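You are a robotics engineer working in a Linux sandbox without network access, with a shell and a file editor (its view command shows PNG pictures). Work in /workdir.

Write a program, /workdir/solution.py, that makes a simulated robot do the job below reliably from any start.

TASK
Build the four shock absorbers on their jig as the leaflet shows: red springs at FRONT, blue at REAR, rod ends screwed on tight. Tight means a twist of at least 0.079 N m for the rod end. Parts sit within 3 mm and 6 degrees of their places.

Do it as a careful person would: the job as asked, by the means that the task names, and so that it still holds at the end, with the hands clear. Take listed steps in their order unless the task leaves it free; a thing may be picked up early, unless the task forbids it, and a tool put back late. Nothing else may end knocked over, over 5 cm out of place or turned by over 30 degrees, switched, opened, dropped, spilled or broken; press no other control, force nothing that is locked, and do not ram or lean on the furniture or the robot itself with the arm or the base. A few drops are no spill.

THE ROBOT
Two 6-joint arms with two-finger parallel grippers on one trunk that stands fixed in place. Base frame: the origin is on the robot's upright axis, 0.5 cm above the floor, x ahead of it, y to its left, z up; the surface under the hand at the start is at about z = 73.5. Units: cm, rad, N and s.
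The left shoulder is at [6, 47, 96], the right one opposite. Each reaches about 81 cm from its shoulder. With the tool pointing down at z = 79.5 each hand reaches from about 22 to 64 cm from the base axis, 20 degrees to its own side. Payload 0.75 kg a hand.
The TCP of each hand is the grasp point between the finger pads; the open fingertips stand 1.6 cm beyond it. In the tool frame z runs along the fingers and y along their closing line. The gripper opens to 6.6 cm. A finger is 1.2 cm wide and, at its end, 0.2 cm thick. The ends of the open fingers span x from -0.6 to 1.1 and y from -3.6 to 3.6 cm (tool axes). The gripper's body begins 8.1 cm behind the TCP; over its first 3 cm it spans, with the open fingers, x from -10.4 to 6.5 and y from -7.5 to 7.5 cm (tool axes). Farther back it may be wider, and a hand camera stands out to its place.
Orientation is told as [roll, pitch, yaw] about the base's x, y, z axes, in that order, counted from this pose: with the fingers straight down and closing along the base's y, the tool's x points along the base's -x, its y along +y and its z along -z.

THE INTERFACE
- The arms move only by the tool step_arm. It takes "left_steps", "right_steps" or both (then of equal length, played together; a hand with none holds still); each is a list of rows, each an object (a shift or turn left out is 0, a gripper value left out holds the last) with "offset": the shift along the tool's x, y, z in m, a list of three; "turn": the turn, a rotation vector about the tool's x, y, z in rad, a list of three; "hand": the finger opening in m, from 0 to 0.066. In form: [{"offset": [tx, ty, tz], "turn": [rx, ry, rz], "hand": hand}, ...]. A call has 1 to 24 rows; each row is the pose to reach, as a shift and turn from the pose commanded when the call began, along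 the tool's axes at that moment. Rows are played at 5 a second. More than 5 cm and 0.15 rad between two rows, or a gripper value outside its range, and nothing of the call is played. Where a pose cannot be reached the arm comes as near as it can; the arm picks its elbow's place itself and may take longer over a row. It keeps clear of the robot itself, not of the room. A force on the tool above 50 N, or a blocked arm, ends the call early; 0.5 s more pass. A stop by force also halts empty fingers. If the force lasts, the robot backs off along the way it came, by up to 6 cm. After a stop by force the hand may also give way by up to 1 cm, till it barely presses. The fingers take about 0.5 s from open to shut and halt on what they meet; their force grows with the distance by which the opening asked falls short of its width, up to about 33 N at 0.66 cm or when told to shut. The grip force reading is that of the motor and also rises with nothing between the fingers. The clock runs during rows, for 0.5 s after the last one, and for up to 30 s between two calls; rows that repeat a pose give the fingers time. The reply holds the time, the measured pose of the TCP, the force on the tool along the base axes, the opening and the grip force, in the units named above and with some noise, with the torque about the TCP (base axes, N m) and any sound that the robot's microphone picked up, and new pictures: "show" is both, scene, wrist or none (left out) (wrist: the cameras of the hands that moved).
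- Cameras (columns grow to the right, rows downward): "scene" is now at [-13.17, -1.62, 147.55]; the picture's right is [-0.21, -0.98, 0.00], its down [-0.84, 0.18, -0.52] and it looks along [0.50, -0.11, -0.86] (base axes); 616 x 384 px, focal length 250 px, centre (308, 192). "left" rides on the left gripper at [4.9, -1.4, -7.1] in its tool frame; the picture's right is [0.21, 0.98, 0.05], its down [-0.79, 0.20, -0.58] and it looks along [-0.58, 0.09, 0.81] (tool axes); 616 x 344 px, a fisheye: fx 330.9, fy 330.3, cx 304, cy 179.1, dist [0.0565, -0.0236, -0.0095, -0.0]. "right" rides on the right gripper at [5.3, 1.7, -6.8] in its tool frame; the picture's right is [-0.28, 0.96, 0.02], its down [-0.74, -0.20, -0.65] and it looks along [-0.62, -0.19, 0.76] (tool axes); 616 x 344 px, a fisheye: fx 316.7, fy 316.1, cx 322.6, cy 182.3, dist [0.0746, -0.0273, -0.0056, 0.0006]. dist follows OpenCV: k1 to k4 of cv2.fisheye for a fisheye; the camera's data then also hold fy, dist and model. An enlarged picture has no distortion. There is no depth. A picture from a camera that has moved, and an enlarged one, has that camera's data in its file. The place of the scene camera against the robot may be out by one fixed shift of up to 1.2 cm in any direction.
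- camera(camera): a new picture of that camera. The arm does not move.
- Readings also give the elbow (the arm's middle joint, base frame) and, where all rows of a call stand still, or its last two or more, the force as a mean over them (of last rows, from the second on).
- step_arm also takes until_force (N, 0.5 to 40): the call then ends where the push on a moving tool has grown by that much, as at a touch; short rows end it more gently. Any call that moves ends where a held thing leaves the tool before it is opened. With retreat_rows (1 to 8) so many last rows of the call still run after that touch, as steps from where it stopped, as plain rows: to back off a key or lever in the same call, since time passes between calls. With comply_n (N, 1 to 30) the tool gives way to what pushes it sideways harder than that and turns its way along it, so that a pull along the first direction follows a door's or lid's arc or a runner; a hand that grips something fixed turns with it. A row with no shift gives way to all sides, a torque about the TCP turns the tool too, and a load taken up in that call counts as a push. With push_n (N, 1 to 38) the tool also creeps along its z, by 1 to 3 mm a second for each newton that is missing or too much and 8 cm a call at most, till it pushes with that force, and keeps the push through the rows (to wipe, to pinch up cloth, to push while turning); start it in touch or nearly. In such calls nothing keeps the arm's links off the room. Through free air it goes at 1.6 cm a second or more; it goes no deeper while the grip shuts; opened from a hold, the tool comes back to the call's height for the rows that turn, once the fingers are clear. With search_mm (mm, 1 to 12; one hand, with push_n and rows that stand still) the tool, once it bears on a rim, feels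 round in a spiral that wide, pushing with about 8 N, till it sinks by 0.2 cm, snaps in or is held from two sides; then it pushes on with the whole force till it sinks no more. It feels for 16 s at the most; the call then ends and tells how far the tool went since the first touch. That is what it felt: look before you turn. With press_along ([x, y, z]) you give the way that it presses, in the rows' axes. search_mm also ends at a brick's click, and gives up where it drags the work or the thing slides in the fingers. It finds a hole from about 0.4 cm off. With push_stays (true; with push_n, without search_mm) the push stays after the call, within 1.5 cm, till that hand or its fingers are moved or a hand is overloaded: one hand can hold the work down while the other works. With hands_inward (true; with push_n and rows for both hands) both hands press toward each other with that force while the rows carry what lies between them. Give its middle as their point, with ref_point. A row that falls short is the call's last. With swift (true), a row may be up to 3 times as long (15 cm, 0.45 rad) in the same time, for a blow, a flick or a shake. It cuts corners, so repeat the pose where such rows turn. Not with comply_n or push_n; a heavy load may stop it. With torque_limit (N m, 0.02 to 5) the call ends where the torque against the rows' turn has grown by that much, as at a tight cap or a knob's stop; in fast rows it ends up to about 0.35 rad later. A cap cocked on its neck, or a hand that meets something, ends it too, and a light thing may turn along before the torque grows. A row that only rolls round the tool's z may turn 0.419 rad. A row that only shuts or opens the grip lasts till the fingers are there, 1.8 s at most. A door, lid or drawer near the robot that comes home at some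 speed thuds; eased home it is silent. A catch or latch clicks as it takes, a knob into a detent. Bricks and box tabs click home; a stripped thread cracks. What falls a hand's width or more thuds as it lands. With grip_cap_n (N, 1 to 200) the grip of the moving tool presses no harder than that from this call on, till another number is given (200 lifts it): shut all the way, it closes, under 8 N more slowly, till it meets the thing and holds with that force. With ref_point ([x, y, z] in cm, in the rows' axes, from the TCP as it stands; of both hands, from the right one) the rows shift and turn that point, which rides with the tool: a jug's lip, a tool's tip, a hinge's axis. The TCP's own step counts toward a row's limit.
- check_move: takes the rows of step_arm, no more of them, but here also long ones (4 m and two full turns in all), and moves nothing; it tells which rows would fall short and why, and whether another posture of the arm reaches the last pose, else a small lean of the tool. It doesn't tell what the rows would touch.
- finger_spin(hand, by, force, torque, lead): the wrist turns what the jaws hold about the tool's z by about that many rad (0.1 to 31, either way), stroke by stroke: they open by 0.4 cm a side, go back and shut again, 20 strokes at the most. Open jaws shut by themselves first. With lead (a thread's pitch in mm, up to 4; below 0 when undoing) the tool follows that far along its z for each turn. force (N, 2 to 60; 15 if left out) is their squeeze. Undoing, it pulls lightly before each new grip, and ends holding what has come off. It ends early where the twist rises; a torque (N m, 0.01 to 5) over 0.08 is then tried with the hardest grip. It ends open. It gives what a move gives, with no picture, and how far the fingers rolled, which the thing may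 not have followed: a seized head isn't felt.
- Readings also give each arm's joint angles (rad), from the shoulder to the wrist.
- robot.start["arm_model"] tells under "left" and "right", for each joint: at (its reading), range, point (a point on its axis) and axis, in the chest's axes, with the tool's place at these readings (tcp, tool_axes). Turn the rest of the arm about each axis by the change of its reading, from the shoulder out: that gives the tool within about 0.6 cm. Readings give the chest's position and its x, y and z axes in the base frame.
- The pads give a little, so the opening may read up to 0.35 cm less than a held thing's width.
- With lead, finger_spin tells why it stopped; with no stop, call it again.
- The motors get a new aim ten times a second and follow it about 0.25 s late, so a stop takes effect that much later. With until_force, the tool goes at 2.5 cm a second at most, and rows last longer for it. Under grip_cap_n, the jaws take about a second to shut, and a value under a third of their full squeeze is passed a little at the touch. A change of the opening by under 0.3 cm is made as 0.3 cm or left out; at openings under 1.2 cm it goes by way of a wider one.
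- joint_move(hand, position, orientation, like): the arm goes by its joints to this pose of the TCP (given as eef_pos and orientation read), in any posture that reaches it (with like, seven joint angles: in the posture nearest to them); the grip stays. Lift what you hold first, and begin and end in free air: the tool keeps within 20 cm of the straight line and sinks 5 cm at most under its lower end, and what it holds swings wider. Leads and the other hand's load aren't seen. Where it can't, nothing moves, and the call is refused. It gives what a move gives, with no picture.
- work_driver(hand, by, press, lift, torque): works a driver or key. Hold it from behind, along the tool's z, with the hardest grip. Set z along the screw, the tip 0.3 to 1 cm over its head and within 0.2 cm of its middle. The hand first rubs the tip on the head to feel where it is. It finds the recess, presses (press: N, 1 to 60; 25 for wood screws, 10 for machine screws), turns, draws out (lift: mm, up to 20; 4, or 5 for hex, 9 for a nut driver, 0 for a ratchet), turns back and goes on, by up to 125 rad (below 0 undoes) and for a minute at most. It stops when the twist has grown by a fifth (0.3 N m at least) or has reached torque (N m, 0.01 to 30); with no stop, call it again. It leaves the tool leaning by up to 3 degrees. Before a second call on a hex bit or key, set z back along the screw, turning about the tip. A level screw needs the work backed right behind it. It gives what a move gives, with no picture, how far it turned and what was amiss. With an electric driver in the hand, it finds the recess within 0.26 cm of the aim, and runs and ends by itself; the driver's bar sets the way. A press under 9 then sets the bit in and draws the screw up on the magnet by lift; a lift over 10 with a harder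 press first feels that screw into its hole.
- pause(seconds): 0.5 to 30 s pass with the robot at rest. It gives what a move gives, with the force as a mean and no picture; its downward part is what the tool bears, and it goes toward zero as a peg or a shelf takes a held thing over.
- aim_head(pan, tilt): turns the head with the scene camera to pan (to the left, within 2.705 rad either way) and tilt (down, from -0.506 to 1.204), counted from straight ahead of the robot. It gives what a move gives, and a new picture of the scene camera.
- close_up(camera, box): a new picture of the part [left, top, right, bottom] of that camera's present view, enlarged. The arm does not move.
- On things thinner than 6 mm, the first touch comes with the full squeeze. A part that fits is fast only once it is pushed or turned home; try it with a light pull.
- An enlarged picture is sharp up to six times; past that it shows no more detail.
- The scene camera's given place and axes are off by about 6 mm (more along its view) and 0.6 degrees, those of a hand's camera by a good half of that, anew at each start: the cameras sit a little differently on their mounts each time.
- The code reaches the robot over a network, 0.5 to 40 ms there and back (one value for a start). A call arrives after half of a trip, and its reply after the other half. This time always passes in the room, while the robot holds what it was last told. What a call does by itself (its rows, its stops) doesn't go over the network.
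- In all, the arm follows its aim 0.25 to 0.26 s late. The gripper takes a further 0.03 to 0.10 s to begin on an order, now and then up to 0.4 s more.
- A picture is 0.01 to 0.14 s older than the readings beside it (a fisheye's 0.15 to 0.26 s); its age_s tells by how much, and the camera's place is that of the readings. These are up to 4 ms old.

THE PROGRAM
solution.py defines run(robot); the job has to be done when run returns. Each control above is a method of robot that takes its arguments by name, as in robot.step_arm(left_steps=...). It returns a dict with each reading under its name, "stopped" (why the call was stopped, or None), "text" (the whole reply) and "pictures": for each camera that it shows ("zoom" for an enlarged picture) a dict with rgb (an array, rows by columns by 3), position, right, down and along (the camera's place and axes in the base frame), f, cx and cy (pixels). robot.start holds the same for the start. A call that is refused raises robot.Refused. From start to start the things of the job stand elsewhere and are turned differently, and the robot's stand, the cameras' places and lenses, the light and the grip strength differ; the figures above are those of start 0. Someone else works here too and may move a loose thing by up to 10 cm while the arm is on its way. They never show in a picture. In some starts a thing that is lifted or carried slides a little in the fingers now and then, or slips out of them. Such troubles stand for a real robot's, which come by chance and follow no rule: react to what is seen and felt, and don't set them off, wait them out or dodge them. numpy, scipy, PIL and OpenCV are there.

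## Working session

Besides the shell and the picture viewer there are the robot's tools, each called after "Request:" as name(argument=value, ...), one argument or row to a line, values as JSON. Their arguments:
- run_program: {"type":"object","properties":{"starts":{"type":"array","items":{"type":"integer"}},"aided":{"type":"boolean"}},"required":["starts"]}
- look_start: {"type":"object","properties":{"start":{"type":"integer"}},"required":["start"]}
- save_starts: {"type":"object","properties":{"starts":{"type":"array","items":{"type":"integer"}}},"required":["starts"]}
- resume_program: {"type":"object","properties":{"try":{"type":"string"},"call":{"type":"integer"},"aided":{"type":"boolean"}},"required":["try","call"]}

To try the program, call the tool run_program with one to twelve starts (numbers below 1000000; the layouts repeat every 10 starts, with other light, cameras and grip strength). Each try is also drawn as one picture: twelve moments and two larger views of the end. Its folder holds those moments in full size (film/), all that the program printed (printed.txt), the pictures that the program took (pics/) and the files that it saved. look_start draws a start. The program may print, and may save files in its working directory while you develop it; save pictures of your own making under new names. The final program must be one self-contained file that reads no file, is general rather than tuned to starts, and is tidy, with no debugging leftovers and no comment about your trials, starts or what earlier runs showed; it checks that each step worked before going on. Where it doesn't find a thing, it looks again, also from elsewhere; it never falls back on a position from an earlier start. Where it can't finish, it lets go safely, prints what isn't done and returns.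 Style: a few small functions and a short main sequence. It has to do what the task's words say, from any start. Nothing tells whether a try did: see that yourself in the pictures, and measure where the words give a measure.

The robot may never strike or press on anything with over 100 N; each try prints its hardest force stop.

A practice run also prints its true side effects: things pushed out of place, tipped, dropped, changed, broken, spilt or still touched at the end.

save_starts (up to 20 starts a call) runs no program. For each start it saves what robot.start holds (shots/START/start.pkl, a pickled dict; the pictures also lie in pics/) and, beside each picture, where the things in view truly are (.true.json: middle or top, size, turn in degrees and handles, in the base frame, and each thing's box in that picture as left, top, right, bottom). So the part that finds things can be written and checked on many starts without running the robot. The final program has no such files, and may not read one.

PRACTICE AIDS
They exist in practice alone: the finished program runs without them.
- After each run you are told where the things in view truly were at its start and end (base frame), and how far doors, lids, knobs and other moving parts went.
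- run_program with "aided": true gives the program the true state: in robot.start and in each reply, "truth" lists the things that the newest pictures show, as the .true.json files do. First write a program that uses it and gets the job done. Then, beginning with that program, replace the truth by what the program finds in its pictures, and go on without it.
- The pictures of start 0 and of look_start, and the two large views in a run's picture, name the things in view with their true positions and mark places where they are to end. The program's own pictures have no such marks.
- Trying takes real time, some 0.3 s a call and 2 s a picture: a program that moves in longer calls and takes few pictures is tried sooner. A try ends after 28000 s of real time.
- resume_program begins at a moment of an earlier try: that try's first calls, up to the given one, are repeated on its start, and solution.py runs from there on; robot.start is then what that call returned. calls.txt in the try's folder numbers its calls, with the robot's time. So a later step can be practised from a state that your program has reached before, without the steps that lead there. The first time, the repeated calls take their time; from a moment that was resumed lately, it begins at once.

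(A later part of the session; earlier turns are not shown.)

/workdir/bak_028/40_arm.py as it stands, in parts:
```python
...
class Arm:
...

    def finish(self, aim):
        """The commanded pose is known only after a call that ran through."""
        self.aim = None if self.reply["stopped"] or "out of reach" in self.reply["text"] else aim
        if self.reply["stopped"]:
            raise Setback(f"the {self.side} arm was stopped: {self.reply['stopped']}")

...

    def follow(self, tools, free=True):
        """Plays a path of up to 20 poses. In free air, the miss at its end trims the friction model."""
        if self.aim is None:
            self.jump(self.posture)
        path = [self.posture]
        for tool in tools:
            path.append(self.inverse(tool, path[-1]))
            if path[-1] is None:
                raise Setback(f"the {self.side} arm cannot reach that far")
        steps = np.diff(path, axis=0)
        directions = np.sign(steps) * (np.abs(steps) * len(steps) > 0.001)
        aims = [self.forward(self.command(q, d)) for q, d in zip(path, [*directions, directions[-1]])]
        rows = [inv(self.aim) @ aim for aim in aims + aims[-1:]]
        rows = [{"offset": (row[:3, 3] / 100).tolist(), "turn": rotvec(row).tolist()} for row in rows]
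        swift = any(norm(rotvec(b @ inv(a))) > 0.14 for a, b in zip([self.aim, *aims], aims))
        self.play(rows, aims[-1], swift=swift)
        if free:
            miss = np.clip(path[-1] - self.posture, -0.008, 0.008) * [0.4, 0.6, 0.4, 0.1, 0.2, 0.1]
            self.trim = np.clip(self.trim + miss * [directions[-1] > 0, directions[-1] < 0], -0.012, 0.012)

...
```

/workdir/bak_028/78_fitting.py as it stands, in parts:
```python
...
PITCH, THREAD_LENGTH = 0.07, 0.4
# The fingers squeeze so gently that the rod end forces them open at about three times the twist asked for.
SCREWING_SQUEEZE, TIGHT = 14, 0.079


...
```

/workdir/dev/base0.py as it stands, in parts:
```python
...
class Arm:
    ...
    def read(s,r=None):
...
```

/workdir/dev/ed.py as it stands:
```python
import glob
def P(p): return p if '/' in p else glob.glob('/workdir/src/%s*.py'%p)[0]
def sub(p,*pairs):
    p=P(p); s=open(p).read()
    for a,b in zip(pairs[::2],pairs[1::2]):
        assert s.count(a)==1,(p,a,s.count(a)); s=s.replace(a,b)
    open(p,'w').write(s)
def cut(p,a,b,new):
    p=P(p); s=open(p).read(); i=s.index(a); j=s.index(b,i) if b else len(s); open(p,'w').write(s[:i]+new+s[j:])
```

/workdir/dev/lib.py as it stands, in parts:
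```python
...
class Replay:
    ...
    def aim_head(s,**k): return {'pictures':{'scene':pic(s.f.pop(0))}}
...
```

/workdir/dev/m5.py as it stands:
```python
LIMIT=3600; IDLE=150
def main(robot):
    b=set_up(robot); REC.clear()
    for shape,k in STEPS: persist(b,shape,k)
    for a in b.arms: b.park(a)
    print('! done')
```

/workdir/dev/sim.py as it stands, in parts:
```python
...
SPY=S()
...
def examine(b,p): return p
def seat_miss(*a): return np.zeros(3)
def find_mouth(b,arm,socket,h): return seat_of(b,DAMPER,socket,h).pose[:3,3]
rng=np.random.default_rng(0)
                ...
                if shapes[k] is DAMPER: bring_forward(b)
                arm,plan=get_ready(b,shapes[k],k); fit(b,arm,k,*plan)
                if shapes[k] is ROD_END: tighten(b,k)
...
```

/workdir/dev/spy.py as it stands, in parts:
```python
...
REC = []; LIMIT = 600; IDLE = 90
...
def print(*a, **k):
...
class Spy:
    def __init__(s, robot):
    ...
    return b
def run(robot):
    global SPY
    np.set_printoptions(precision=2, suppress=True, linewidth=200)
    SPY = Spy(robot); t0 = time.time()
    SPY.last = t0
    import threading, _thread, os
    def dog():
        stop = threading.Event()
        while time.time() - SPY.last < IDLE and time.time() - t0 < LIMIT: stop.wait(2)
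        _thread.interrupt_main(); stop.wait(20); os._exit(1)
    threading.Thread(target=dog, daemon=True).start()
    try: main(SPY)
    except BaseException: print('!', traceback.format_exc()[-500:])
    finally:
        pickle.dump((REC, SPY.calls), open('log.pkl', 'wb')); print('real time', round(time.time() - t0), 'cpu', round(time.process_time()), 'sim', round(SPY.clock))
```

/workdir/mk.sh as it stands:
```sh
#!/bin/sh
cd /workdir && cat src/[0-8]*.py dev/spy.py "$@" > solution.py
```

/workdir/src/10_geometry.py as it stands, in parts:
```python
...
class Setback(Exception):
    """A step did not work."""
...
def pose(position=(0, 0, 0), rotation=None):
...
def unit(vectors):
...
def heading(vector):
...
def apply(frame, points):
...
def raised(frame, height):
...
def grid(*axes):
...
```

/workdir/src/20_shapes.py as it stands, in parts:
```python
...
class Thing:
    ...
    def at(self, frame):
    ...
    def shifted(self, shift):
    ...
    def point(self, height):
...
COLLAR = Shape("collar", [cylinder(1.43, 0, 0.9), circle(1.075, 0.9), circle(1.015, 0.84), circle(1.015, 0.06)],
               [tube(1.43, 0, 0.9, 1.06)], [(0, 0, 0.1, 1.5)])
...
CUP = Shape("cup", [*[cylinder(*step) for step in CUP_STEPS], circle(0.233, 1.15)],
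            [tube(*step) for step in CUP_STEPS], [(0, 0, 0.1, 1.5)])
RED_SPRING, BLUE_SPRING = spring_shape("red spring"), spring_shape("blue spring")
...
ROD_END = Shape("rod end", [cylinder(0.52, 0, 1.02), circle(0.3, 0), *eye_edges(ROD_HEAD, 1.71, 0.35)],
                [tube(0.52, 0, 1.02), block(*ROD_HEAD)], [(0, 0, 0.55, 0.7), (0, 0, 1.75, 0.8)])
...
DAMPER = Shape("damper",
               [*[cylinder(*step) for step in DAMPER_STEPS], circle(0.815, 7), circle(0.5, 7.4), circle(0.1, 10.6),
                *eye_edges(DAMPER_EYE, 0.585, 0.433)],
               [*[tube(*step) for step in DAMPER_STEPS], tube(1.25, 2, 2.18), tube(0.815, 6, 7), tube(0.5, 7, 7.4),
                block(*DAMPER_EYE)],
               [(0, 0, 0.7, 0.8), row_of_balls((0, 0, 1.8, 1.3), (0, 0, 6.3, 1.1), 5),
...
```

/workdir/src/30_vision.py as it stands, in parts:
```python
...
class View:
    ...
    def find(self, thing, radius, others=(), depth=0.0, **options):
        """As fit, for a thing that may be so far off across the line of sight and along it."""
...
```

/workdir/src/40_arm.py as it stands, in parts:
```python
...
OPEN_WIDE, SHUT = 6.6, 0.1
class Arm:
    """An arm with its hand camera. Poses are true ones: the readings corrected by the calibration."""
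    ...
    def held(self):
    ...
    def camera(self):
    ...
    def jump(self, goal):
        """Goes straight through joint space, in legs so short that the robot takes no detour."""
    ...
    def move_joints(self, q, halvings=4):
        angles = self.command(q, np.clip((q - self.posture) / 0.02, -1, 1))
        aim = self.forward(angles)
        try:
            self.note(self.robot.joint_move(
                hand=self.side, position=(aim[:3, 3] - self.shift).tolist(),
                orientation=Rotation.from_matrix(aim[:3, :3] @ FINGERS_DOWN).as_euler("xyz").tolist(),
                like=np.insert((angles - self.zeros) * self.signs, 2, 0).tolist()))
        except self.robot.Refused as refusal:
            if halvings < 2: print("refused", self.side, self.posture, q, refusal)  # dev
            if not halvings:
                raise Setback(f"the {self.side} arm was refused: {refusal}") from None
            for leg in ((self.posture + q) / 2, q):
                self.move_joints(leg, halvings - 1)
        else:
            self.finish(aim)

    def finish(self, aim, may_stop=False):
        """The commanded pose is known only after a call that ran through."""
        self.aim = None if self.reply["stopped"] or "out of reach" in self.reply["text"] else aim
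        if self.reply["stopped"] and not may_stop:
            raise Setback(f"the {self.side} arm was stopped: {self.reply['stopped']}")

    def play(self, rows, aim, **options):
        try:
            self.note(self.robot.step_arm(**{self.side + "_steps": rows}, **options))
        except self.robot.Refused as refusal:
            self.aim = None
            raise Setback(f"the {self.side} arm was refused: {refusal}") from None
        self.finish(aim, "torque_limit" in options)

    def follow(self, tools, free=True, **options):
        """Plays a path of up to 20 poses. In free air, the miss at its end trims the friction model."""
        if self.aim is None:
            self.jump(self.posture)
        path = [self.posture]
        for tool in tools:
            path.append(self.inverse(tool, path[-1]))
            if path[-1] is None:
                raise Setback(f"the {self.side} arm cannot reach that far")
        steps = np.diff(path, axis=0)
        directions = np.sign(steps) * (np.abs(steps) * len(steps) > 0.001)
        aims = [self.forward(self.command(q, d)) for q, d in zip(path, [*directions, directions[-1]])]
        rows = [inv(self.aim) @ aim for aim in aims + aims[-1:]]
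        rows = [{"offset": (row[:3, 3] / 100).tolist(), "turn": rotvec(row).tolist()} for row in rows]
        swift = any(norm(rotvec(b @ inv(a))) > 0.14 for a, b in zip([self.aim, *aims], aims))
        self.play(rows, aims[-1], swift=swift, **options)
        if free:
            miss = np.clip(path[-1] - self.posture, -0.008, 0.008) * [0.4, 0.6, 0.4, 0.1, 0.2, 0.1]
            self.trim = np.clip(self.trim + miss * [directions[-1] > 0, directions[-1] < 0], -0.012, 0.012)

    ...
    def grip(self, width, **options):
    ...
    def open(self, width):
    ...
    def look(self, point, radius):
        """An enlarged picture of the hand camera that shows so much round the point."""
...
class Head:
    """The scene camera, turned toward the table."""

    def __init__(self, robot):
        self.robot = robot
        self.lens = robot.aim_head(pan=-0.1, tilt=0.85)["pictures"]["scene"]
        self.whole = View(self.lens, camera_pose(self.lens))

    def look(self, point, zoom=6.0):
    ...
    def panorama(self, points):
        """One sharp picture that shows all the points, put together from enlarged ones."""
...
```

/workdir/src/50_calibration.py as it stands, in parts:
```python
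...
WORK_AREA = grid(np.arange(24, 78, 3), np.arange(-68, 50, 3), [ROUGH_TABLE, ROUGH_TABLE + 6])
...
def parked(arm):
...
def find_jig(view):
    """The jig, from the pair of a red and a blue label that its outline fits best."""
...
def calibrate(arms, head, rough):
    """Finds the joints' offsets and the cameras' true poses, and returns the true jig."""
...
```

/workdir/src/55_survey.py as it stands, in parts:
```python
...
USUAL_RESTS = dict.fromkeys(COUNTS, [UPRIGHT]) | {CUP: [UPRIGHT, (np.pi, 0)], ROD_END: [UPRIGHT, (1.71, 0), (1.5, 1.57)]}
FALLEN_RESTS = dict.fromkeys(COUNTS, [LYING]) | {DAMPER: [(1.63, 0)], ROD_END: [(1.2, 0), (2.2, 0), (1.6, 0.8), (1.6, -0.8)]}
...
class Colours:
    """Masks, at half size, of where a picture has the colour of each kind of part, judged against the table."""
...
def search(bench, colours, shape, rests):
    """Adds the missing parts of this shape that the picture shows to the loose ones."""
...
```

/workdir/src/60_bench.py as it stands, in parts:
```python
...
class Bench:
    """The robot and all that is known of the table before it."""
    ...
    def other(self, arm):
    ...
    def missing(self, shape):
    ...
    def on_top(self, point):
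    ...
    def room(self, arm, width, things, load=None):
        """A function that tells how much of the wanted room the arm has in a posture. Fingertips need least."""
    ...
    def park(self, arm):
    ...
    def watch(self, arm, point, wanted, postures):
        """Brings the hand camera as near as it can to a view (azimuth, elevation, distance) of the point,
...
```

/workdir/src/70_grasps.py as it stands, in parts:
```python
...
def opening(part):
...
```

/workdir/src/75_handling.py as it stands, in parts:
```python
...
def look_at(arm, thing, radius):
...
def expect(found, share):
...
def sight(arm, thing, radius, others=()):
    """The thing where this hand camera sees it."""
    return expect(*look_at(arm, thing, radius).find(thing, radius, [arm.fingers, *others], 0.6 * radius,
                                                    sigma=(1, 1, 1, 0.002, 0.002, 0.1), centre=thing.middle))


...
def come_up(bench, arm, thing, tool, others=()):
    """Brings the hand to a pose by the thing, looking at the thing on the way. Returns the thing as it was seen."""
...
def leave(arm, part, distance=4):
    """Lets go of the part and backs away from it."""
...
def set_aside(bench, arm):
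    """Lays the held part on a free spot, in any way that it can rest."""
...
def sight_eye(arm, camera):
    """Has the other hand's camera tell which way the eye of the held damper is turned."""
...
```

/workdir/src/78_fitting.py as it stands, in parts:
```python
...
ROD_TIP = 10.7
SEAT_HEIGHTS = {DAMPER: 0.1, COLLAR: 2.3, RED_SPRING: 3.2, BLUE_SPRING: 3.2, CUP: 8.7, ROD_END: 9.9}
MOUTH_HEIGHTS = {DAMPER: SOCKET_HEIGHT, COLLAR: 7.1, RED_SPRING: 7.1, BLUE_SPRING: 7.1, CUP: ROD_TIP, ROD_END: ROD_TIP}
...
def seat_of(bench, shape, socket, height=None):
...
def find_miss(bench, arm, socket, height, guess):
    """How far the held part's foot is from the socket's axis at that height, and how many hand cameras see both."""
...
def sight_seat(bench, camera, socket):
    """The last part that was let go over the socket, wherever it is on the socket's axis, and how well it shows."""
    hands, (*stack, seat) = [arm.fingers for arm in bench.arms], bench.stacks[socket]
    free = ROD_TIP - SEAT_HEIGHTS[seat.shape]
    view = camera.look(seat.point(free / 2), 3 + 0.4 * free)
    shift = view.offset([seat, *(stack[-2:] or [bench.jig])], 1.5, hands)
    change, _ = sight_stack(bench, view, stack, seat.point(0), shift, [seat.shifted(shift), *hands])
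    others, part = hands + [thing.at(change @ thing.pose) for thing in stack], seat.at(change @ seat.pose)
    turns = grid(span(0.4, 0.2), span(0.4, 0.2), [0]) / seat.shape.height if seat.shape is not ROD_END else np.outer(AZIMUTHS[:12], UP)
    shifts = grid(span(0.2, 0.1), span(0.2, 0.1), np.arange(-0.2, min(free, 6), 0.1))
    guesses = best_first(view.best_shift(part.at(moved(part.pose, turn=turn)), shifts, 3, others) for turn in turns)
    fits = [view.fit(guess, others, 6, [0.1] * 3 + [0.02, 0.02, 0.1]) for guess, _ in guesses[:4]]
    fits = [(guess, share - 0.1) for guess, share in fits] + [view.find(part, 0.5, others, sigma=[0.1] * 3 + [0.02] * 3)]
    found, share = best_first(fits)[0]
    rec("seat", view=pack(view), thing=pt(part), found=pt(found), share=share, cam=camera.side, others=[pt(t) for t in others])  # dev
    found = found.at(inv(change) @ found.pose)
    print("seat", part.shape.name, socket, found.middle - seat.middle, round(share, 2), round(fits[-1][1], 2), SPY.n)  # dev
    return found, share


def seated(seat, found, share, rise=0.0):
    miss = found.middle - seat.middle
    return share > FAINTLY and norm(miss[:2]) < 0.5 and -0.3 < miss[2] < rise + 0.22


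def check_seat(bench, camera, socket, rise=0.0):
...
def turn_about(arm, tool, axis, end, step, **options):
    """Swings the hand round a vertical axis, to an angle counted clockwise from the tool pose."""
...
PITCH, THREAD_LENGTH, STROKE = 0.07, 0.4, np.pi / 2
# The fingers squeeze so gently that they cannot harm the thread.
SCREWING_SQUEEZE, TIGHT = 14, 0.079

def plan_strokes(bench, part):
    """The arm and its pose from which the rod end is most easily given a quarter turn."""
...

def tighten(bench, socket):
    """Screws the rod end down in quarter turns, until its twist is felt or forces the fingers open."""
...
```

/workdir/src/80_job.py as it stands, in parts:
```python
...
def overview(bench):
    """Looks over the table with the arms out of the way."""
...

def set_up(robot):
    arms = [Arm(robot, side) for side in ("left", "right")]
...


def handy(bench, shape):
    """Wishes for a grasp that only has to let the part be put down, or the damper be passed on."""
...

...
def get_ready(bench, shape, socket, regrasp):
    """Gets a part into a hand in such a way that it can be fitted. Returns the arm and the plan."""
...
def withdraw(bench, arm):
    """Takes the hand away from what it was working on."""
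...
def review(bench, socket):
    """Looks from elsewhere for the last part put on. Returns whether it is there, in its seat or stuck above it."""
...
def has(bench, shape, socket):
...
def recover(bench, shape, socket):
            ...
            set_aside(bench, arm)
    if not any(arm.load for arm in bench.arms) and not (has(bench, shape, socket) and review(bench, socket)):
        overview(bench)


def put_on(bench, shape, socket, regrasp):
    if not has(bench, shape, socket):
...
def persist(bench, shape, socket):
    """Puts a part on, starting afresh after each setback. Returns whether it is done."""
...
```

```bash
cd /workdir/dev && python3 - <<'EOF'
from ed import *
sub('40','def follow(self, tools, free=True, **options):','def follow(self, tools, free=True):','self.play(rows, aims[-1], swift=swift, **options)','self.play(rows, aims[-1], swift=swift)',
'''    def finish(self, aim, may_stop=False):''','''    def finish(self, aim):''','''        if self.reply["stopped"] and not may_stop:
            raise''','''        if self.reply["stopped"]:
            raise''','self.finish(aim, "torque_limit" in options)','self.finish(aim)')
sub('78','ROD_END: 9.9}','ROD_END: 9.85}','''    found = found.at(inv(change) @ found.pose)
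''','''    ray = found.middle - view.camera[:3, 3]
    found = found.shifted(ray * (ray[:2] @ (part.middle - found.middle)[:2]) / (ray[:2] @ ray[:2]))
    found = found.at(inv(change) @ found.pose)
''','rise + 0.22','rise + 0.2')
cut('78','def tighten(',None,'''def stroke(arm, tool, axis, steps, limit):
    """Gives the gripped rod end a quarter turn. Returns early, with True, if it twists back harder than the limit."""
    width = arm.width
    for angle in np.linspace(0, STROKE, steps + 1)[1:]:
        try:
            turn_about(arm, tool, axis, angle, 0.3)
        except Setback:
            if arm.width > width - 0.2:  # else the fingers have only slipped from the narrow sides to the faces
                raise
        if arm.twist > limit and arm.width > width - 0.05:
            return True
    return width < 0.8 and arm.width > width + 0.25


def tighten(bench, socket):
    """Screws the rod end down until its twist is felt or forces the fingers open."""
    cup, part = bench.stacks[socket][-2:]
    arm, start = plan_strokes(bench, part)
    bench.park(bench.other(arm))
    arm.open(opening(part))
    change = come_up(bench, arm, cup, raised(start, THREAD_LENGTH), [part]).pose @ inv(cup.pose)
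    axis, twists, slips = apply(change, part.middle), [], 0
    for count in range(36):
        tool = raised(change @ start, max(THREAD_LENGTH - PITCH * count / 4, 0) - 0.1)
        arm.grip(0, grip_cap_n=SCREWING_SQUEEZE + 5 * slips)
        width = arm.width
        if width < SHUT:
            raise Setback("the rod end is not on its rod")
        tight = stroke(arm, tool, axis, 8 if slips else 1, np.median(twists + [WRIST_FRICTION] * 3) + 2.3 * TIGHT)
        print("(%.2f %.2f %.2f)" % (width, arm.width, arm.twist), end=" ")  # dev
        if tight:
            print("tight", count, SPY.n)  # dev
            leave(arm, part)
            return check_seat(bench, arm, socket)
        twists.append(arm.twist)
        slips = slips + 1 if abs(arm.width - width) > 0.05 else 0
        arm.grip(opening(part))
        turn_about(arm, tool, axis, 0, 0.38)
    raise Setback("the rod end does not get tight")


''')
sub('78','''# The fingers squeeze so gently that they cannot harm the thread.
SCREWING_SQUEEZE, TIGHT = 14, 0.079''','''# The fingers squeeze so gently that the rod end forces them open at about three times the twist asked for.
SCREWING_SQUEEZE = 14
TIGHT, WRIST_FRICTION = 0.079, 0.2  # N m''')
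sub('75','''    """The thing where this hand camera sees it."""
    return expect(*look_at(arm, thing, radius).find(thing, radius, [arm.fingers, *others], 0.6 * radius,
                                                    sigma=(1, 1, 1, 0.002, 0.002, 0.1), centre=thing.middle))
''','''    """The thing where this hand camera sees it. The distance that the picture tells is trusted only in part."""
    found = expect(*look_at(arm, thing, radius).find(thing, radius, [arm.fingers, *others], 0.6 * radius,
                                                     sigma=(1, 1, 1, 0.002, 0.002, 0.1), centre=thing.middle))
    ray = unit(found.middle - arm.camera[:3, 3])
    return found.shifted((0.6 if thing.shape is ROD_END else 0.2) * ray * (ray @ (thing.middle - found.middle)))
''')
sub('40','''    def __init__(self, robot):
        self.robot = robot
        self.lens = robot.aim_head(pan=-0.1, tilt=0.85)''','''    def __init__(self, robot, pan):
        self.robot = robot
        self.lens = robot.aim_head(pan=pan, tilt=0.85)''')
cut('80','def set_up(','def handy(','''def look_around(bench, shape):
    """Looks for missing parts with the hand cameras, which see behind what hides them from the head."""
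    for place in grid([58, 40], [0, -20, 20, -40, 38], [bench.table]):
        arm = min(bench.arms, key=lambda arm: norm(arm.shoulder - place))
        if bench.missing(shape) and bench.on_top(place):
            bench.park(bench.other(arm))
            bench.watch(arm, place, (heading(arm.shoulder - place), 0.9, 36), [bench.other(arm).posture])
            colours = Colours(arm.look(place, 17))
            for rests in USUAL_RESTS[shape], FALLEN_RESTS[shape]:
                search(bench, colours, shape, rests)


def set_up(robot):
    """Finds the jig and calibrates the arms on it, with the head turned another way at each try."""
    arms = [Arm(robot, side) for side in ("left", "right")]
    for pan in (-0.1, -0.35, 0.15):
        try:
            for arm in arms:
                arm.jump(parked(arm))
            head = Head(robot, pan)
            return Bench(arms, head, calibrate(arms, head, find_jig(head.panorama(WORK_AREA))))
        except Setback as setback:
            print(f"Setback: {setback}")
    return None


''')
cut('80','STEPS =',None,'''def clear_hands(bench):
    """Puts down what a hand still holds and takes both arms away."""
    for arm in bench.arms * 2:
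        try:
            withdraw(bench, arm)
            if arm.load:
                set_aside(bench, arm)
            bench.park(arm)
        except Setback as setback:
            print(f"Setback: {setback}")


# The leaflet's steps. Sockets count from the FRONT end; the inner ones come first, while there is most room.
STEPS = [*itertools.product((DAMPER, COLLAR), (1, 2, 0, 3)), (RED_SPRING, 1), (RED_SPRING, 0), (BLUE_SPRING, 2),
         (BLUE_SPRING, 3), *itertools.product((CUP, ROD_END), (1, 2, 0, 3))]


def run(robot):
    bench = set_up(robot)
    if bench is None:
        print("Not done: nothing is built, as the jig was not found.")
        return
    REC.clear()  # dev
    unfinished = {}
    for shape, socket in STEPS:
        if socket not in unfinished and not persist(bench, shape, socket):
            unfinished[socket] = shape
            clear_hands(bench)
    clear_hands(bench)
    for socket, shape in unfinished.items():
        print(f"Not done: shock absorber {socket + 1} from the front, from its {shape.name} on.")
''')
sub('80','''    if not any(arm.load for arm in bench.arms) and not (has(bench, shape, socket) and review(bench, socket)):
        overview(bench)
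''','''    if not any(arm.load for arm in bench.arms) and not (has(bench, shape, socket) and review(bench, socket)):
        overview(bench)
        if not any(part.shape is shape for part in bench.loose):
            look_around(bench, shape)
''')
s=open('spy.py').read()
if 'job = run' not in s: s=s.replace("def run(robot):","job = run\ndef run(robot):")
open('spy.py','w').write(s)
open('m5.py','w').write('''LIMIT=3000; IDLE=150
def main(robot):
    job(robot); print('! done')
''')
s=open('sim.py').read()
s=s.replace("def seat_miss(*a): return np.zeros(3)","def check_seat(*a): pass\ndef sight_eye(*a): pass\ndef stroke(arm,tool,axis,*a):\n    turn_about(arm,tool,axis,STROKE,.3); return True")
s=s.replace("def find_mouth(b,arm,socket,h): return seat_of(b,DAMPER,socket,h).pose[:3,3]","def find_miss(b,arm,socket,h,g): return arm.held.point(0)-seat_of(b,DAMPER,socket,h).pose[:3,3],2")
s=s.replace("get_ready(b,shapes[k],k)","get_ready(b,shapes[k],k,False)")
open('sim.py','w').write(s)
EOF
(timeout 500 python3 sim.py 0 1 2 3 4 > /tmp/s1.txt 2>&1 &  timeout 500 python3 sim.py 5 6 7 8 9 > /tmp/s2.txt 2>&1; wait); grep -h "FAIL\|=====\|cpu\|Error" /tmp/s1.txt /tmp/s2.txt | cut -c1-200; grep -c " h[0-9]" /tmp/s1.txt /tmp/s2.txt
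```

```text
===== 0 
rod end f0.25 R1.85/34 p0.18 T0 | f0.07 R1.85/26 p0.07 T0 | f2.63 R0.4/-46 pinf put[30.  0.] f0.06 L1.85/26 p0.12 T0 | f5.04 R0.4/120 pinf h3.39 L1.85/-43 pinf put[34.  0.] f0.06 R1.85/26 p0.0 T0 | t 
===== 1 
rod end f0.35 R1.85/34 p0.29 T0 | f0.06 R1.85/26 p0.13 T0 | f2.25 R1.85/26 pinf put[34.  0.] f0.41 L1.85/34 p0.38 T0 | f5.04 R0.4/120 pinf h3.39 L1.85/-43 pinf put[34.  0.] f0.06 R1.85/26 p0.04 T0 | t
===== 2 
rod end f0.07 R1.85/26 p0.1 T0 | f0.06 R1.85/26 p0.01 T0 | f3.38 R0.4/-46 pinf put[38.  0.] f0.23 L1.85/26 p0.34 T0 | f4.88 R0.4/54 pinf h12.2 L0.4/-172 pinf h1.97 R1.85/-17 p0.08 T0 | t 943 cpu 100 
===== 3 
rod end f0.26 R1.85/34 p0.17 T0 | f0.08 R1.85/26 p0.08 T0 | f3.35 R0.4/-46 pinf put[26.  8.] f0.06 L1.85/26 p0.07 T0 | f2.03 R1.85/97 p0.2 T0 | t 888 cpu 51 
===== 4 
rod end f0.24 R1.85/34 p0.16 T0 | f0.06 R1.85/26 p0.07 T0 | f3.23 R1.85/63 pinf h6.24 L0.4/120 pinf h1.57 R1.85/43 p0.68 T0 | f2.16 R1.85/97 p0.48 T0 | t 1041 cpu 73 
===== 5 
rod end f0.25 R1.85/34 p0.16 T0 | f0.07 R1.85/26 p0.05 T0 | f0.72 R1.85/43 p0.52 T0 | f2.29 R1.85/95 p0.13 T0 | t 942 cpu 55 
===== 6 
rod end f2.2 R1.85/26 pinf put[34.  0.] f0.28 L1.85/34 p0.23 T0 | f0.78 R1.85/43 p0.48 T0 | f2.37 R0.4/-46 pinf put[30. -4.] f0.06 L1.85/26 p0.12 T0 | f2.18 R1.85/92 p0.21 T0 | t 1030 cpu 49 
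===== 7 
rod end f2.03 R1.85/60 p0.15 T0 | f2.39 R1.85/63 p0.15 T0 | f2.81 R0.4/-46 pinf put[30. -4.] f0.06 R1.85/26 p0.07 T0 | f2.68 R1.85/-43 p0.17   watch [ 2.2  0.  24. ] T0 | t 850 cpu 60 
===== 8 
rod end f0.12 R1.85/26 p0.21 T0 | f0.13 R1.85/17 p0.04 T0 | f2.94 R0.4/52 pinf h8.68 L0.4/172 pinf h2.97 R1.85/43 p0.27 T0 | f2.03 R1.85/-60 p0.21 T0 | t 1002 cpu 88 
===== 9 
rod end f0.62 R1.85/43 p0.41 T0 | f0.12 R1.85/26 p0.2 T0 | f2.37 R0.4/-46 pinf put[34.  0.] f0.06 L1.85/26 p0.07 T0 | f5.04 R0.4/117 pinf h3.41 L1.85/-34 pinf put[34.  0.] f0.06 R1.85/26 p0.04 T0 | t 
/tmp/s1.txt:7
/tmp/s2.txt:6
```

```bash
cd /workdir/dev && python3 - <<'EOF'
from ed import *
sub('78','''    axis, twists, slips = apply(change, part.middle), [], 0
    for count in range(36):
        tool = raised(change @ start, max(THREAD_LENGTH - PITCH * count / 4, 0) - 0.1)
''','''    start, axis = change @ start, apply(change, part.middle)
    turn_about(arm, raised(start, THREAD_LENGTH), axis, STROKE, 0.3)
    free_twists, slips = [arm.twist], 0
    for count in range(36):
        tool = raised(start, max(THREAD_LENGTH - PITCH * count / 4, 0) - 0.05)
        turn_about(arm, tool, axis, 0, 0.38)
''','np.median(twists + [WRIST_FRICTION] * 3)','np.median(free_twists)','''        twists.append(arm.twist)
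        slips = slips + 1 if abs(arm.width - width) > 0.05 else 0
        arm.grip(opening(part))
        turn_about(arm, tool, axis, 0, 0.38)
''','''        slips = slips + 1 if abs(arm.width - width) > 0.05 else 0
        free_twists += [] if slips else [arm.twist]
        arm.grip(opening(part))
''','TIGHT, WRIST_FRICTION = 0.079, 0.2  # N m','TIGHT = 0.079  # N m')
EOF
cd .. && ./mk.sh dev/m5.py && python3 -c "import solution"
```

```text
(no output)
```

Request:
run_program(
  starts=[0,3,42,45],
)

```text
start 0: the program ran to its end; ended at 2284 s after 1640 calls; force stops 1, the hardest at 50 N; side effects: none; picture: runs/032_start0/film.png
truly, at the start (base frame, cm): damper middle [47.3, 25.5, 79.4], turned 67.0 degrees; preload collar middle [50.8, -29.9, 73.9], turned -118.0 degrees; red coil spring middle [66.0, 10.4, 76.3], turned -104.0 degrees; yellow spring cup middle [36.0, 5.9, 74.1], turned 35.0 degrees; damper middle [53.2, 23.4, 79.4], turned 37.0 degrees; preload collar middle [47.2, -23.9, 73.9], turned -77.0 degrees; red coil spring middle [65.3, 3.4, 76.3], turned -83.0 degrees; yellow spring cup middle [63.4, -8.1, 74.1], turned 149.0 degrees; damper middle [45.1, 19.6, 79.4], turned -139.0 degrees; preload collar middle [65.8, -20.1, 73.9], turned 155.0 degrees; blue coil spring middle [67.6, 25.9, 76.3], turned -9.0 degrees; yellow spring cup middle [27.6, -3.5, 74.1], turned 3.0 degrees; damper middle [51.0, 17.5, 79.4], turned -157.0 degrees; preload collar middle [39.6, -43.6, 73.9], turned -175.0 degrees; blue coil spring middle [60.1, -3.8, 76.3], turned -87.0 degrees; yellow spring cup middle [55.1, -9.8, 74.1], turned -50.0 degrees
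truly, at the end (base frame, cm): damper middle [48.6, -0.4, 79.6], turned 85.0 degrees; preload collar middle [49.3, 6.4, 77.0], turned -99.0 degrees; red coil spring middle [48.7, -0.5, 80.3], turned -103.0 degrees; yellow spring cup middle [48.7, -0.5, 83.3], turned 25.0 degrees; damper middle [47.9, -7.3, 79.6], turned 81.0 degrees; preload collar middle [47.9, -7.3, 77.0], turned 89.0 degrees; red coil spring middle [49.2, 6.4, 80.3], turned -100.0 degrees; yellow spring cup middle [49.2, 6.4, 83.3], turned 152.0 degrees; damper middle [47.3, -14.2, 79.6], turned -96.0 degrees; preload collar middle [47.3, -14.1, 77.0], turned 148.0 degrees; blue coil spring middle [47.3, -14.1, 80.3], turned 3.0 degrees; yellow spring cup middle [47.9, -7.3, 83.3], turned -86.0 degrees; damper middle [49.3, 6.4, 79.6], turned -99.0 degrees; blue coil spring middle [48.0, -7.4, 80.3], turned -104.0 degrees; yellow spring cup middle [47.3, -14.1, 83.3], turned -149.0 degrees; rod end middle [47.3, -14.2, 85.1], turned 86.0 degrees
Setback: the damper does not go in @ 293 ready damper 0
Setback: the cup does not show in its seat @ 876 ready cup 3
Setback: the left arm was stopped: stopped (left hand): the force on the tool passed its limit at 50 N (the re @ 1095 ready rod end 2
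Setback: the rod end does not show in its seat @ 1126 screw 2
! done @ 1627 screw 3
real time 2396 cpu 254 sim 2284 @ 1627 screw 3

start 3: the program crashed; ended at 2728 s after 2403 calls; force stops 0; side effects: sk end0 is still touched; picture: runs/032_start3/film.png
truly, at the start (base frame, cm): damper middle [35.1, 21.8, 79.7], turned 126.0 degrees; preload collar middle [36.0, -1.6, 74.5], turned -165.0 degrees; red coil spring middle [63.6, 25.4, 76.8], turned -84.0 degrees; yellow spring cup middle [42.9, -22.1, 74.6], turned 166.0 degrees; damper middle [41.1, 22.1, 79.7], turned -24.0 degrees; preload collar middle [59.7, -14.4, 74.5], turned -46.0 degrees; red coil spring middle [53.3, 10.3, 76.8], turned -111.0 degrees; yellow spring cup middle [43.5, -46.3, 74.6], turned -37.0 degrees; damper middle [35.5, 15.8, 79.7], turned 122.0 degrees; preload collar middle [31.1, -10.7, 74.5], turned -107.0 degrees; blue coil spring middle [61.9, 5.0, 76.8], turned 48.0 degrees; yellow spring cup middle [63.7, -23.1, 74.6], turned 131.0 degrees; damper middle [41.5, 16.1, 79.7], turned 158.0 degrees; preload collar middle [65.4, -11.2, 74.5], turned 126.0 degrees; blue coil spring middle [53.3, 19.6, 76.8], turned -92.0 degrees; yellow spring cup middle [40.4, -9.1, 74.6], turned -82.0 degrees
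truly, at the end (base frame, cm): damper middle [47.3, 0.8, 79.9], turned 87.0 degrees; preload collar middle [47.1, -5.8, 77.4], turned -179.0 degrees; red coil spring middle [47.3, 0.8, 80.6], turned -59.0 degrees; yellow spring cup middle [45.4, -25.5, 74.6], turned -179.0 degrees; damper middle [45.8, 7.2, 77.1], turned 85.0 degrees; preload collar middle [41.0, -23.1, 75.4], turned -33.0 degrees; red coil spring middle [46.5, 7.2, 77.4], turned -71.0 degrees; yellow spring cup middle [47.1, -5.8, 83.5], turned 42.0 degrees; damper middle [47.1, -5.8, 79.9], turned 87.0 degrees; preload collar middle [47.3, 0.8, 77.4], turned -112.0 degrees; blue coil spring middle [34.2, -0.1, 76.8], turned 48.0 degrees; yellow spring cup middle [49.2, 7.0, 78.7], turned -147.0 degrees; damper middle [40.2, -24.3, 75.3], turned 146.0 degrees; preload collar middle [43.6, 7.4, 76.2], turned 115.0 degrees; blue coil spring middle [47.1, -5.8, 80.6], turned -119.0 degrees; yellow spring cup middle [47.3, 0.8, 83.5], turned 56.0 degrees
Setback: the damper does not go in @ 297 ready damper 0
Setback: the blue spring does not go in @ 773 ready blue spring 3
Setback: the blue spring does not go in @ 866 ready blue spring 3
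Setback: the blue spring does not go in @ 987 ready blue spring 3
Setback: the blue spring does not go in @ 1066 ready blue spring 3
Setback: the blue spring does not go in @ 1153 ready blue spring 3
Setback: the blue spring does not go in @ 1259 ready blue spring 3
Setback: the blue spring does not go in @ 1348 ready blue spring 3
Setback: the blue spring does not go in @ 1431 ready blue spring 3
Setback: the rod end does not go in @ 1711 ready rod end 1
Setback: the rod end does not show in its seat @ 1787 ready rod end 1
Setback: the rod end is not where it was expected @ 2191 rod end 0 try 0
Setback: the rod end is not where it was expected @ 2236 rod end 0 try 1
Setback: the rod end is not where it was expected @ 2247 rod end 0 try 2
Setback: the rod end is not where it was expected @ 2258 rod end 0 try 3
Setback: the rod end is not where it was expected @ 2269 rod end 0 try 4
Setback: the rod end is not where it was expected @ 2280 rod end 0 try 5
Setback: the rod end does not go in @ 2387 ready rod end 0
Setback: the left arm cannot reach that far @ 2395 ready rod end 0

start 42: the program ran to its end; ended at 683 s after 590 calls; force stops 0; side effects: none; picture: runs/032_start42/film.png
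truly, at the start (base frame, cm): damper middle [34.8, 21.8, 80.0], turned -41.0 degrees; preload collar middle [55.4, -16.7, 74.7], turned -168.0 degrees; red coil spring middle [46.7, 13.2, 77.1], turned -40.0 degrees; yellow spring cup middle [38.0, -18.3, 74.9], turned 67.0 degrees; damper middle [40.5, 19.9, 80.0], turned 45.0 degrees; preload collar middle [30.2, -30.5, 74.7], turned -161.0 degrees; red coil spring middle [56.4, -4.1, 77.1], turned 115.0 degrees; yellow spring cup middle [56.6, -21.5, 74.9], turned -149.0 degrees; damper middle [32.9, 16.1, 80.0], turned -117.0 degrees; preload collar middle [52.1, -43.7, 74.7], turned -114.0 degrees; blue coil spring middle [60.9, 24.9, 77.1], turned 83.0 degrees; yellow spring cup middle [67.2, -27.8, 74.9], turned 107.0 degrees; damper middle [38.6, 14.2, 80.0], turned 31.0 degrees; preload collar middle [58.4, -49.1, 74.7], turned 88.0 degrees; blue coil spring middle [53.1, 16.7, 77.1], turned -101.0 degrees; yellow spring cup middle [67.0, -35.5, 74.9], turned 114.0 degrees
truly, at the end (base frame, cm): damper middle [34.8, 21.8, 80.0], turned -41.0 degrees; preload collar middle [55.4, -16.7, 74.7], turned -168.0 degrees; red coil spring middle [46.7, 13.2, 77.1], turned -40.0 degrees; yellow spring cup middle [38.0, -18.3, 74.9], turned 67.0 degrees; damper middle [40.5, 19.9, 80.0], turned 45.0 degrees; preload collar middle [30.2, -30.5, 74.7], turned -161.0 degrees; red coil spring middle [56.4, -4.1, 77.1], turned 115.0 degrees; yellow spring cup middle [56.6, -21.5, 74.9], turned -149.0 degrees; damper middle [32.9, 16.1, 80.0], turned -117.0 degrees; preload collar middle [52.1, -43.7, 74.7], turned -114.0 degrees; blue coil spring middle [60.9, 24.9, 77.1], turned 83.0 degrees; damper middle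 [38.6, 14.2, 80.0], turned 31.0 degrees; preload collar middle [58.4, -49.1, 74.7], turned 88.0 degrees; blue coil spring middle [53.1, 16.7, 77.1], turned -101.0 degrees; yellow spring cup middle [67.0, -35.5, 74.9], turned 114.0 degrees; rod end middle [39.1, -29.8, 75.4], turned 171.0 degrees
cted @ 112 damper 1 try 2
Setback: the rod end is not where it was expected @ 129 damper 1 try 3
Setback: the rod end is not where it was expected @ 146 damper 1 try 4
Setback: the rod end is not where it was expected @ 163 damper 1 try 5
Setback: the rod end is not where it was expected @ 180 damper 1 try 6
Setback: the rod end is not where it was expected @ 197 damper 1 try 7
Setback: the rod end is not where it was expected @ 205 damper 2 try 0
Setback: the rod end is not where it was expected @ 222 damper 2 try 1
Setback: the rod end is not where it was expected @ 239 damper 2 try 2
Setback: the rod end is not where it was expected @ 256 damper 2 try 3
Setback: the rod end is not where it was expected @ 273 damper 2 try 4
Setback: the rod end is not where it was expected @ 290 damper 2 try 5
Setback: the rod end is not where it was expected @ 307 damper 2 try 6
Setback: the rod end is not where it was expected @ 324 damper 2 try 7
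Setback: the rod end is not where it was expected @ 332 damper 0 try 0
Setback: the rod end is not where it was expected @ 349 damper 0 try 1
Setback: the rod end is not where it was expected @ 366 damper 0 try 2
Setback: the rod end is not where it was expected @ 383 damper 0 try 3
Setback: the rod end is not where it was expected @ 402 damper 0 try 4
Setback: the rod end is not where it was expected @ 420 damper 0 try 5
Setback: the rod end is not where it was expected @ 437 damper 0 try 6
Setback: the rod end is not where it was expected @ 454 damper 0 try 7
Setback: the rod end is not where it was expected @ 462 damper 3 try 0
Setback: the rod end is not where it was expected @ 479 damper 3 try 1
Setback: the rod end is not where it was expected @ 496 damper 3 try 2
Setback: the rod end is not where it was expected @ 513 damper 3 try 3
Setback: the rod end is not where it was expected @ 530 damper 3 try 4
Setback: the rod end is not where it was expected @ 547 damper 3 try 5
Setback: the rod end is not where it was expected @ 564 damper 3 try 6
Setback: the rod end is not where it was expected @ 581 damper 3 try 7
Not done: shock absorber 2 from the front, from its damper on. @ 590 damper 3 try 7
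Not done: shock absorber 3 from the front, from its damper on. @ 590 damper 3 try 7
Not done: shock absorber 1 from the front, from its damper on. @ 590 damper 3 try 7
Not done: shock absorber 4 from the front, from its damper on. @ 590 damper 3 try 7
! done @ 590 damper 3 try 7
real time 739 cpu 348 sim 683 @ 590 damper 3 try 7

start 45: the program ran to its end; ended at 2176 s after 1749 calls; force stops 0; side effects: none; picture: runs/032_start45/film.png
truly, at the start (base frame, cm): damper middle [37.8, 18.1, 79.3], turned -91.0 degrees; preload collar middle [61.2, -32.0, 73.8], turned -27.0 degrees; red coil spring middle [52.8, 29.6, 76.3], turned -86.0 degrees; yellow spring cup middle [28.6, -37.2, 74.0], turned -180.0 degrees; damper middle [43.8, 20.0, 79.3], turned 12.0 degrees; preload collar middle [59.2, -22.4, 73.8], turned 172.0 degrees; red coil spring middle [60.0, 19.4, 76.3], turned -73.0 degrees; yellow spring cup middle [56.8, -45.5, 74.0], turned 34.0 degrees; damper middle [39.7, 12.0, 79.3], turned -165.0 degrees; preload collar middle [61.7, -13.2, 73.8], turned -34.0 degrees; blue coil spring middle [63.1, -4.6, 76.3], turned -110.0 degrees; yellow spring cup middle [33.2, -23.6, 74.0], turned 32.0 degrees; damper middle [45.8, 14.0, 79.3], turned -60.0 degrees; preload collar middle [25.7, -31.5, 73.8], turned 140.0 degrees; blue coil spring middle [51.5, 18.4, 76.3], turned -102.0 degrees; yellow spring cup middle [60.2, -36.7, 74.0], turned -134.0 degrees
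truly, at the end (base frame, cm): damper middle [49.7, -9.4, 79.5], turned -94.0 degrees; preload collar middle [49.7, -9.4, 76.9], turned -33.0 degrees; red coil spring middle [50.0, -2.5, 80.3], turned -124.0 degrees; yellow spring cup middle [50.0, -2.4, 83.4], turned -97.0 degrees; damper middle [50.2, 4.5, 79.5], turned 85.0 degrees; preload collar middle [50.0, -2.4, 76.9], turned 88.0 degrees; red coil spring middle [50.2, 4.5, 80.3], turned -51.0 degrees; yellow spring cup middle [50.2, 4.5, 83.4], turned 161.0 degrees; damper middle [50.0, -2.4, 79.5], turned -95.0 degrees; blue coil spring middle [49.4, -16.4, 80.3], turned -33.0 degrees; yellow spring cup middle [49.7, -9.4, 83.4], turned 98.0 degrees; damper middle [49.5, -16.3, 79.5], turned -95.0 degrees; preload collar middle [49.5, -16.4, 76.9], turned -96.0 degrees; blue coil spring middle [49.7, -9.5, 80.3], turned -84.0 degrees; yellow spring cup middle [49.5, -16.4, 83.4], turned -57.0 degrees; rod end middle [49.7, -9.4, 85.2], turned -6.0 degrees
Setback: the right arm cannot reach that far @ 149 damper 2 try 0
Setback: the right arm cannot reach that far @ 175 damper 2 try 1
Setback: the right arm cannot reach that far @ 201 damper 2 try 2
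Setback: the right arm cannot reach that far @ 227 damper 2 try 3
Setback: the left arm cannot reach that far @ 672 ready blue spring 2
Setback: the blue spring does not go in @ 801 ready blue spring 3
Setback: the blue spring does not go in @ 892 ready blue spring 3
! done @ 1736 screw 3
real time 2240 cpu 275 sim 2176 @ 1736 screw 3
```

```bash
cd /workdir/dev && ls ../runs/032_start0/film | tr '\n' ' '; python3 - <<'EOF'
import cv2,glob
from tile import tile
ims=[]
for s in (0,45,3):
    f=cv2.imread(f'/workdir/runs/032_start{s}/film.png'); print(f.shape)
    h=f.shape[0]; ims.append(f[int(h*.6):])
import numpy as np
cv2.imwrite('a.png',np.vstack(ims))
EOF
./lg 032_start3 "damper 0 try 0" 50 | cut -c1-170
```

```text
00_0s.png 01_40s.png 02_127s.png 03_209s.png 04_333s.png 05_521s.png 06_795s.png 07_979s.png 08_1206s.png 09_1485s.png 10_2028s.png 11_2284s.png (1000, 1280, 3)
(1000, 1280, 3)
(1000, 1280, 3)
-- damper 0 try 0 call 184 t 241
fetch damper 0.23
take left damper [75. 17.] 2.9 [40.66 21.96 79.78] off [0.04 -0.1 -0.19] miss [-0.05 0.09 0.] 1.73 q2 1.68 194
 eye -4.0 0.82 207
 plan left 0 0.12 1.03
-- ready damper 0 call 207 t 274
 eye -1.0 0.78 212
 l [-0.14 0.15 1.35] 0.72 0.69 [0. -0.] r [-0.08 0.21 1.3] 0.75 0.51 [-0. -0.] => [-0.11 0.15 1.32] err [0.04 -0.05 0.] 215
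 l [-0.07 0. 0.34] 0.72 0.76 [0. 0.] r [-0.01 0.13 0.32] 0.7 0.51 [-0. -1.] => [-0.07 0. 0.35] err [0.05 -0.08 -0.02] 218
 peck [0.05 -0.05 -0.07]
 wiggle [0.14 -0.2 -0.01]
 l [0.06 -0.2 0.07] 0.42 0.76 [-0. 0.] r [0.1 -0.12 -0.04] 0.6 0.52 [1. 1.] => [0.07 -0.2 -0.01] err [0.06 -0.08 0.06] 222
 l [-0.05 0.01 0.28] 0.68 0.76 [2. -0.] r [-0.02 0.06 0.26] 0.58 0.51 [2. -0.] => [-0.04 0.01 0.28] err [0.05 -0.08 -0.01] 226
 peck [0.08 -0.02 -0.1]
 wiggle [0.07 -0.12 -0.04]
 l [-0. -0.14 -0.02] 0.57 0.72 [-1. 1.] r [0.06 -0.01 -0.08] 0.57 0.5 [-0. 0.] => [0. -0.14 -0.04] err [0.09 -0.06 0.02] 230
 l [-0.01 0.01 0.27] 0.59 0.74 [-0. -0.] r [0.04 0.13 0.21] 0.57 0.51 [0. -0.] => [-0.01 0.01 0.25] err [0.07 -0.06 0.02] 234
 peck [0.01 0.09 -0.07]
 wiggle [0.03 -0.11 -0.07]
 l [-0. -0.12 -0.01] 0.57 0.73 [-0. 1.] r [0.06 0.02 -0.08] 0.59 0.51 [-0. -0.] => [0. -0.12 -0.03] err [0.09 -0.05 -0.] 238
 l [-0.05 0.04 0.34] 0.59 0.71 [0. -0.] r [-0. 0.17 0.29] 0.69 0.51 [1. -1.] => [-0.06 0.04 0.34] err [0.08 -0.06 0.01] 241
 peck [0.03 -0.06 -0.04]
 wiggle [0.08 -0.42 0.02]
 l [0.05 -0.38 0.01] 0.7 0.7 [1. 1.] r [0.11 -0.28 -0.01] 0.62 0.51 [0. 0.] => [0.06 -0.38 0.02] err [0.06 -0.08 -0.02] 245
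 l [-0.04 0.07 0.23] 0.65 0.74 [0. -0.] r [0. 0.16 0.19] 0.65 0.52 [0. -0.] => [-0.03 0.07 0.22] err [0.08 -0.06 -0.01] 249
 peck [0.02 -0.03 -0.08]
 wiggle [0.01 -0.11 -0.05]
 l [-0.01 -0.13 -0.03] 0.63 0.73 [-0. 0.] r [0.04 -0.07 -0.07] 0.56 0.5 [-0. 0.] => [0.01 -0.13 -0.05] err [0.06 -0.04 0.01] 253
 l [0.02 0.1 0.22] 0.65 0.72 [0. -0.] r [0.06 0.19 0.17] 0.55 0.5 [0. -0.] => [0.03 0.1 0.2] err [0.04 -0.06 -0.01] 258
 peck [0.07 0.07 -0.07]
 wiggle [0.03 -0.12 -0.02]
 l [-0. -0.12 -0.04] 0.65 0.72 [-0. 1.] r [0.05 -0.02 -0.09] 0.57 0.51 [-0. 1.] => [0.01 -0.12 -0.05] err [0.05 -0.06 0.02] 262
 l [-0.11 0.12 0.24] 0.63 0.72 [0. -0.] r [-0.06 0.21 0.2] 0.56 0.5 [0. -1.] => [-0.1 0.12 0.23] err [0.05 -0.08 -0.03] 267
 l [-0.09 -0.11 0.21] 0.65 0.7 [0. 0.] r [-0.02 0.01 0.14] 0.56 0.52 [0. 0.] => [-0.08 -0.11 0.18] err [0.09 -0.08 0.02] 272
 peck [-0.01 -0.14 -0.11]
 wiggle [-0.02 -0.13 -0.09]
 l [-0. -0.12 -0.03] 0.62 0.73 [-1. 1.] r [0.07 0.01 -0.08] 0.55 0.5 [-1. 0.] => [0.01 -0.12 -0.04] err [0.05 -0.08 -0.03] 276
 l [-0.08 0.04 0.25] 0.62 0.73 [-0. -0.] r [-0.05 0.09 0.2] 0.55 0.5 [1. 0.] => [-0.07 0.04 0.21] err [0.06 -0.07 0.02] 281
 peck [0.04 -0.02 -0.09]
 wiggle [0.05 -0.06 -0.07]
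 l [-0.03 -0.07 -0.06] 0.66 0.73 [1. 0.] r [-0. -0.04 -0.07] 0.58 0.5 [1. 0.] => [-0.02 -0.07 -0.06] err [0.08 -0.05 -0.02] 285
 l [-0.12 0.04 0.3] 0.69 0.7 [0. -0.] r [-0.08 0.02 0.25] 0.68 0.51 [0. -0.] => [-0.07 0.04 0.24] err [0.04 -0.08 0.02] 290
 peck [0.04 -0.06 -0.11]
 wiggle [0.02 -0.06 -0.08]
 l [-0.01 -0.07 -0.04] 0.66 0.72 [-0. 1.] r [0.05 0.01 -0.07] 0.58 0.5 [-1. 1.] => [0.01 -0.07 -0.05] err [0.04 -0.06 -0.01] 294
 l [-0.04 -0.06 0.32] 0.68 0.68 [-0. 0.] r [0.04 0.07 0.3] 0.68 0.51 [-0. -0.] => [-0.02 -0.06 0.34] err [0.07 -0.07 -0.01] 297
Setback: the damper does not go in
-- damper 0 try 1 call 297 t 387
 plan left 0 0.16 1.03
-- ready damper 0 call 299 t 390
```

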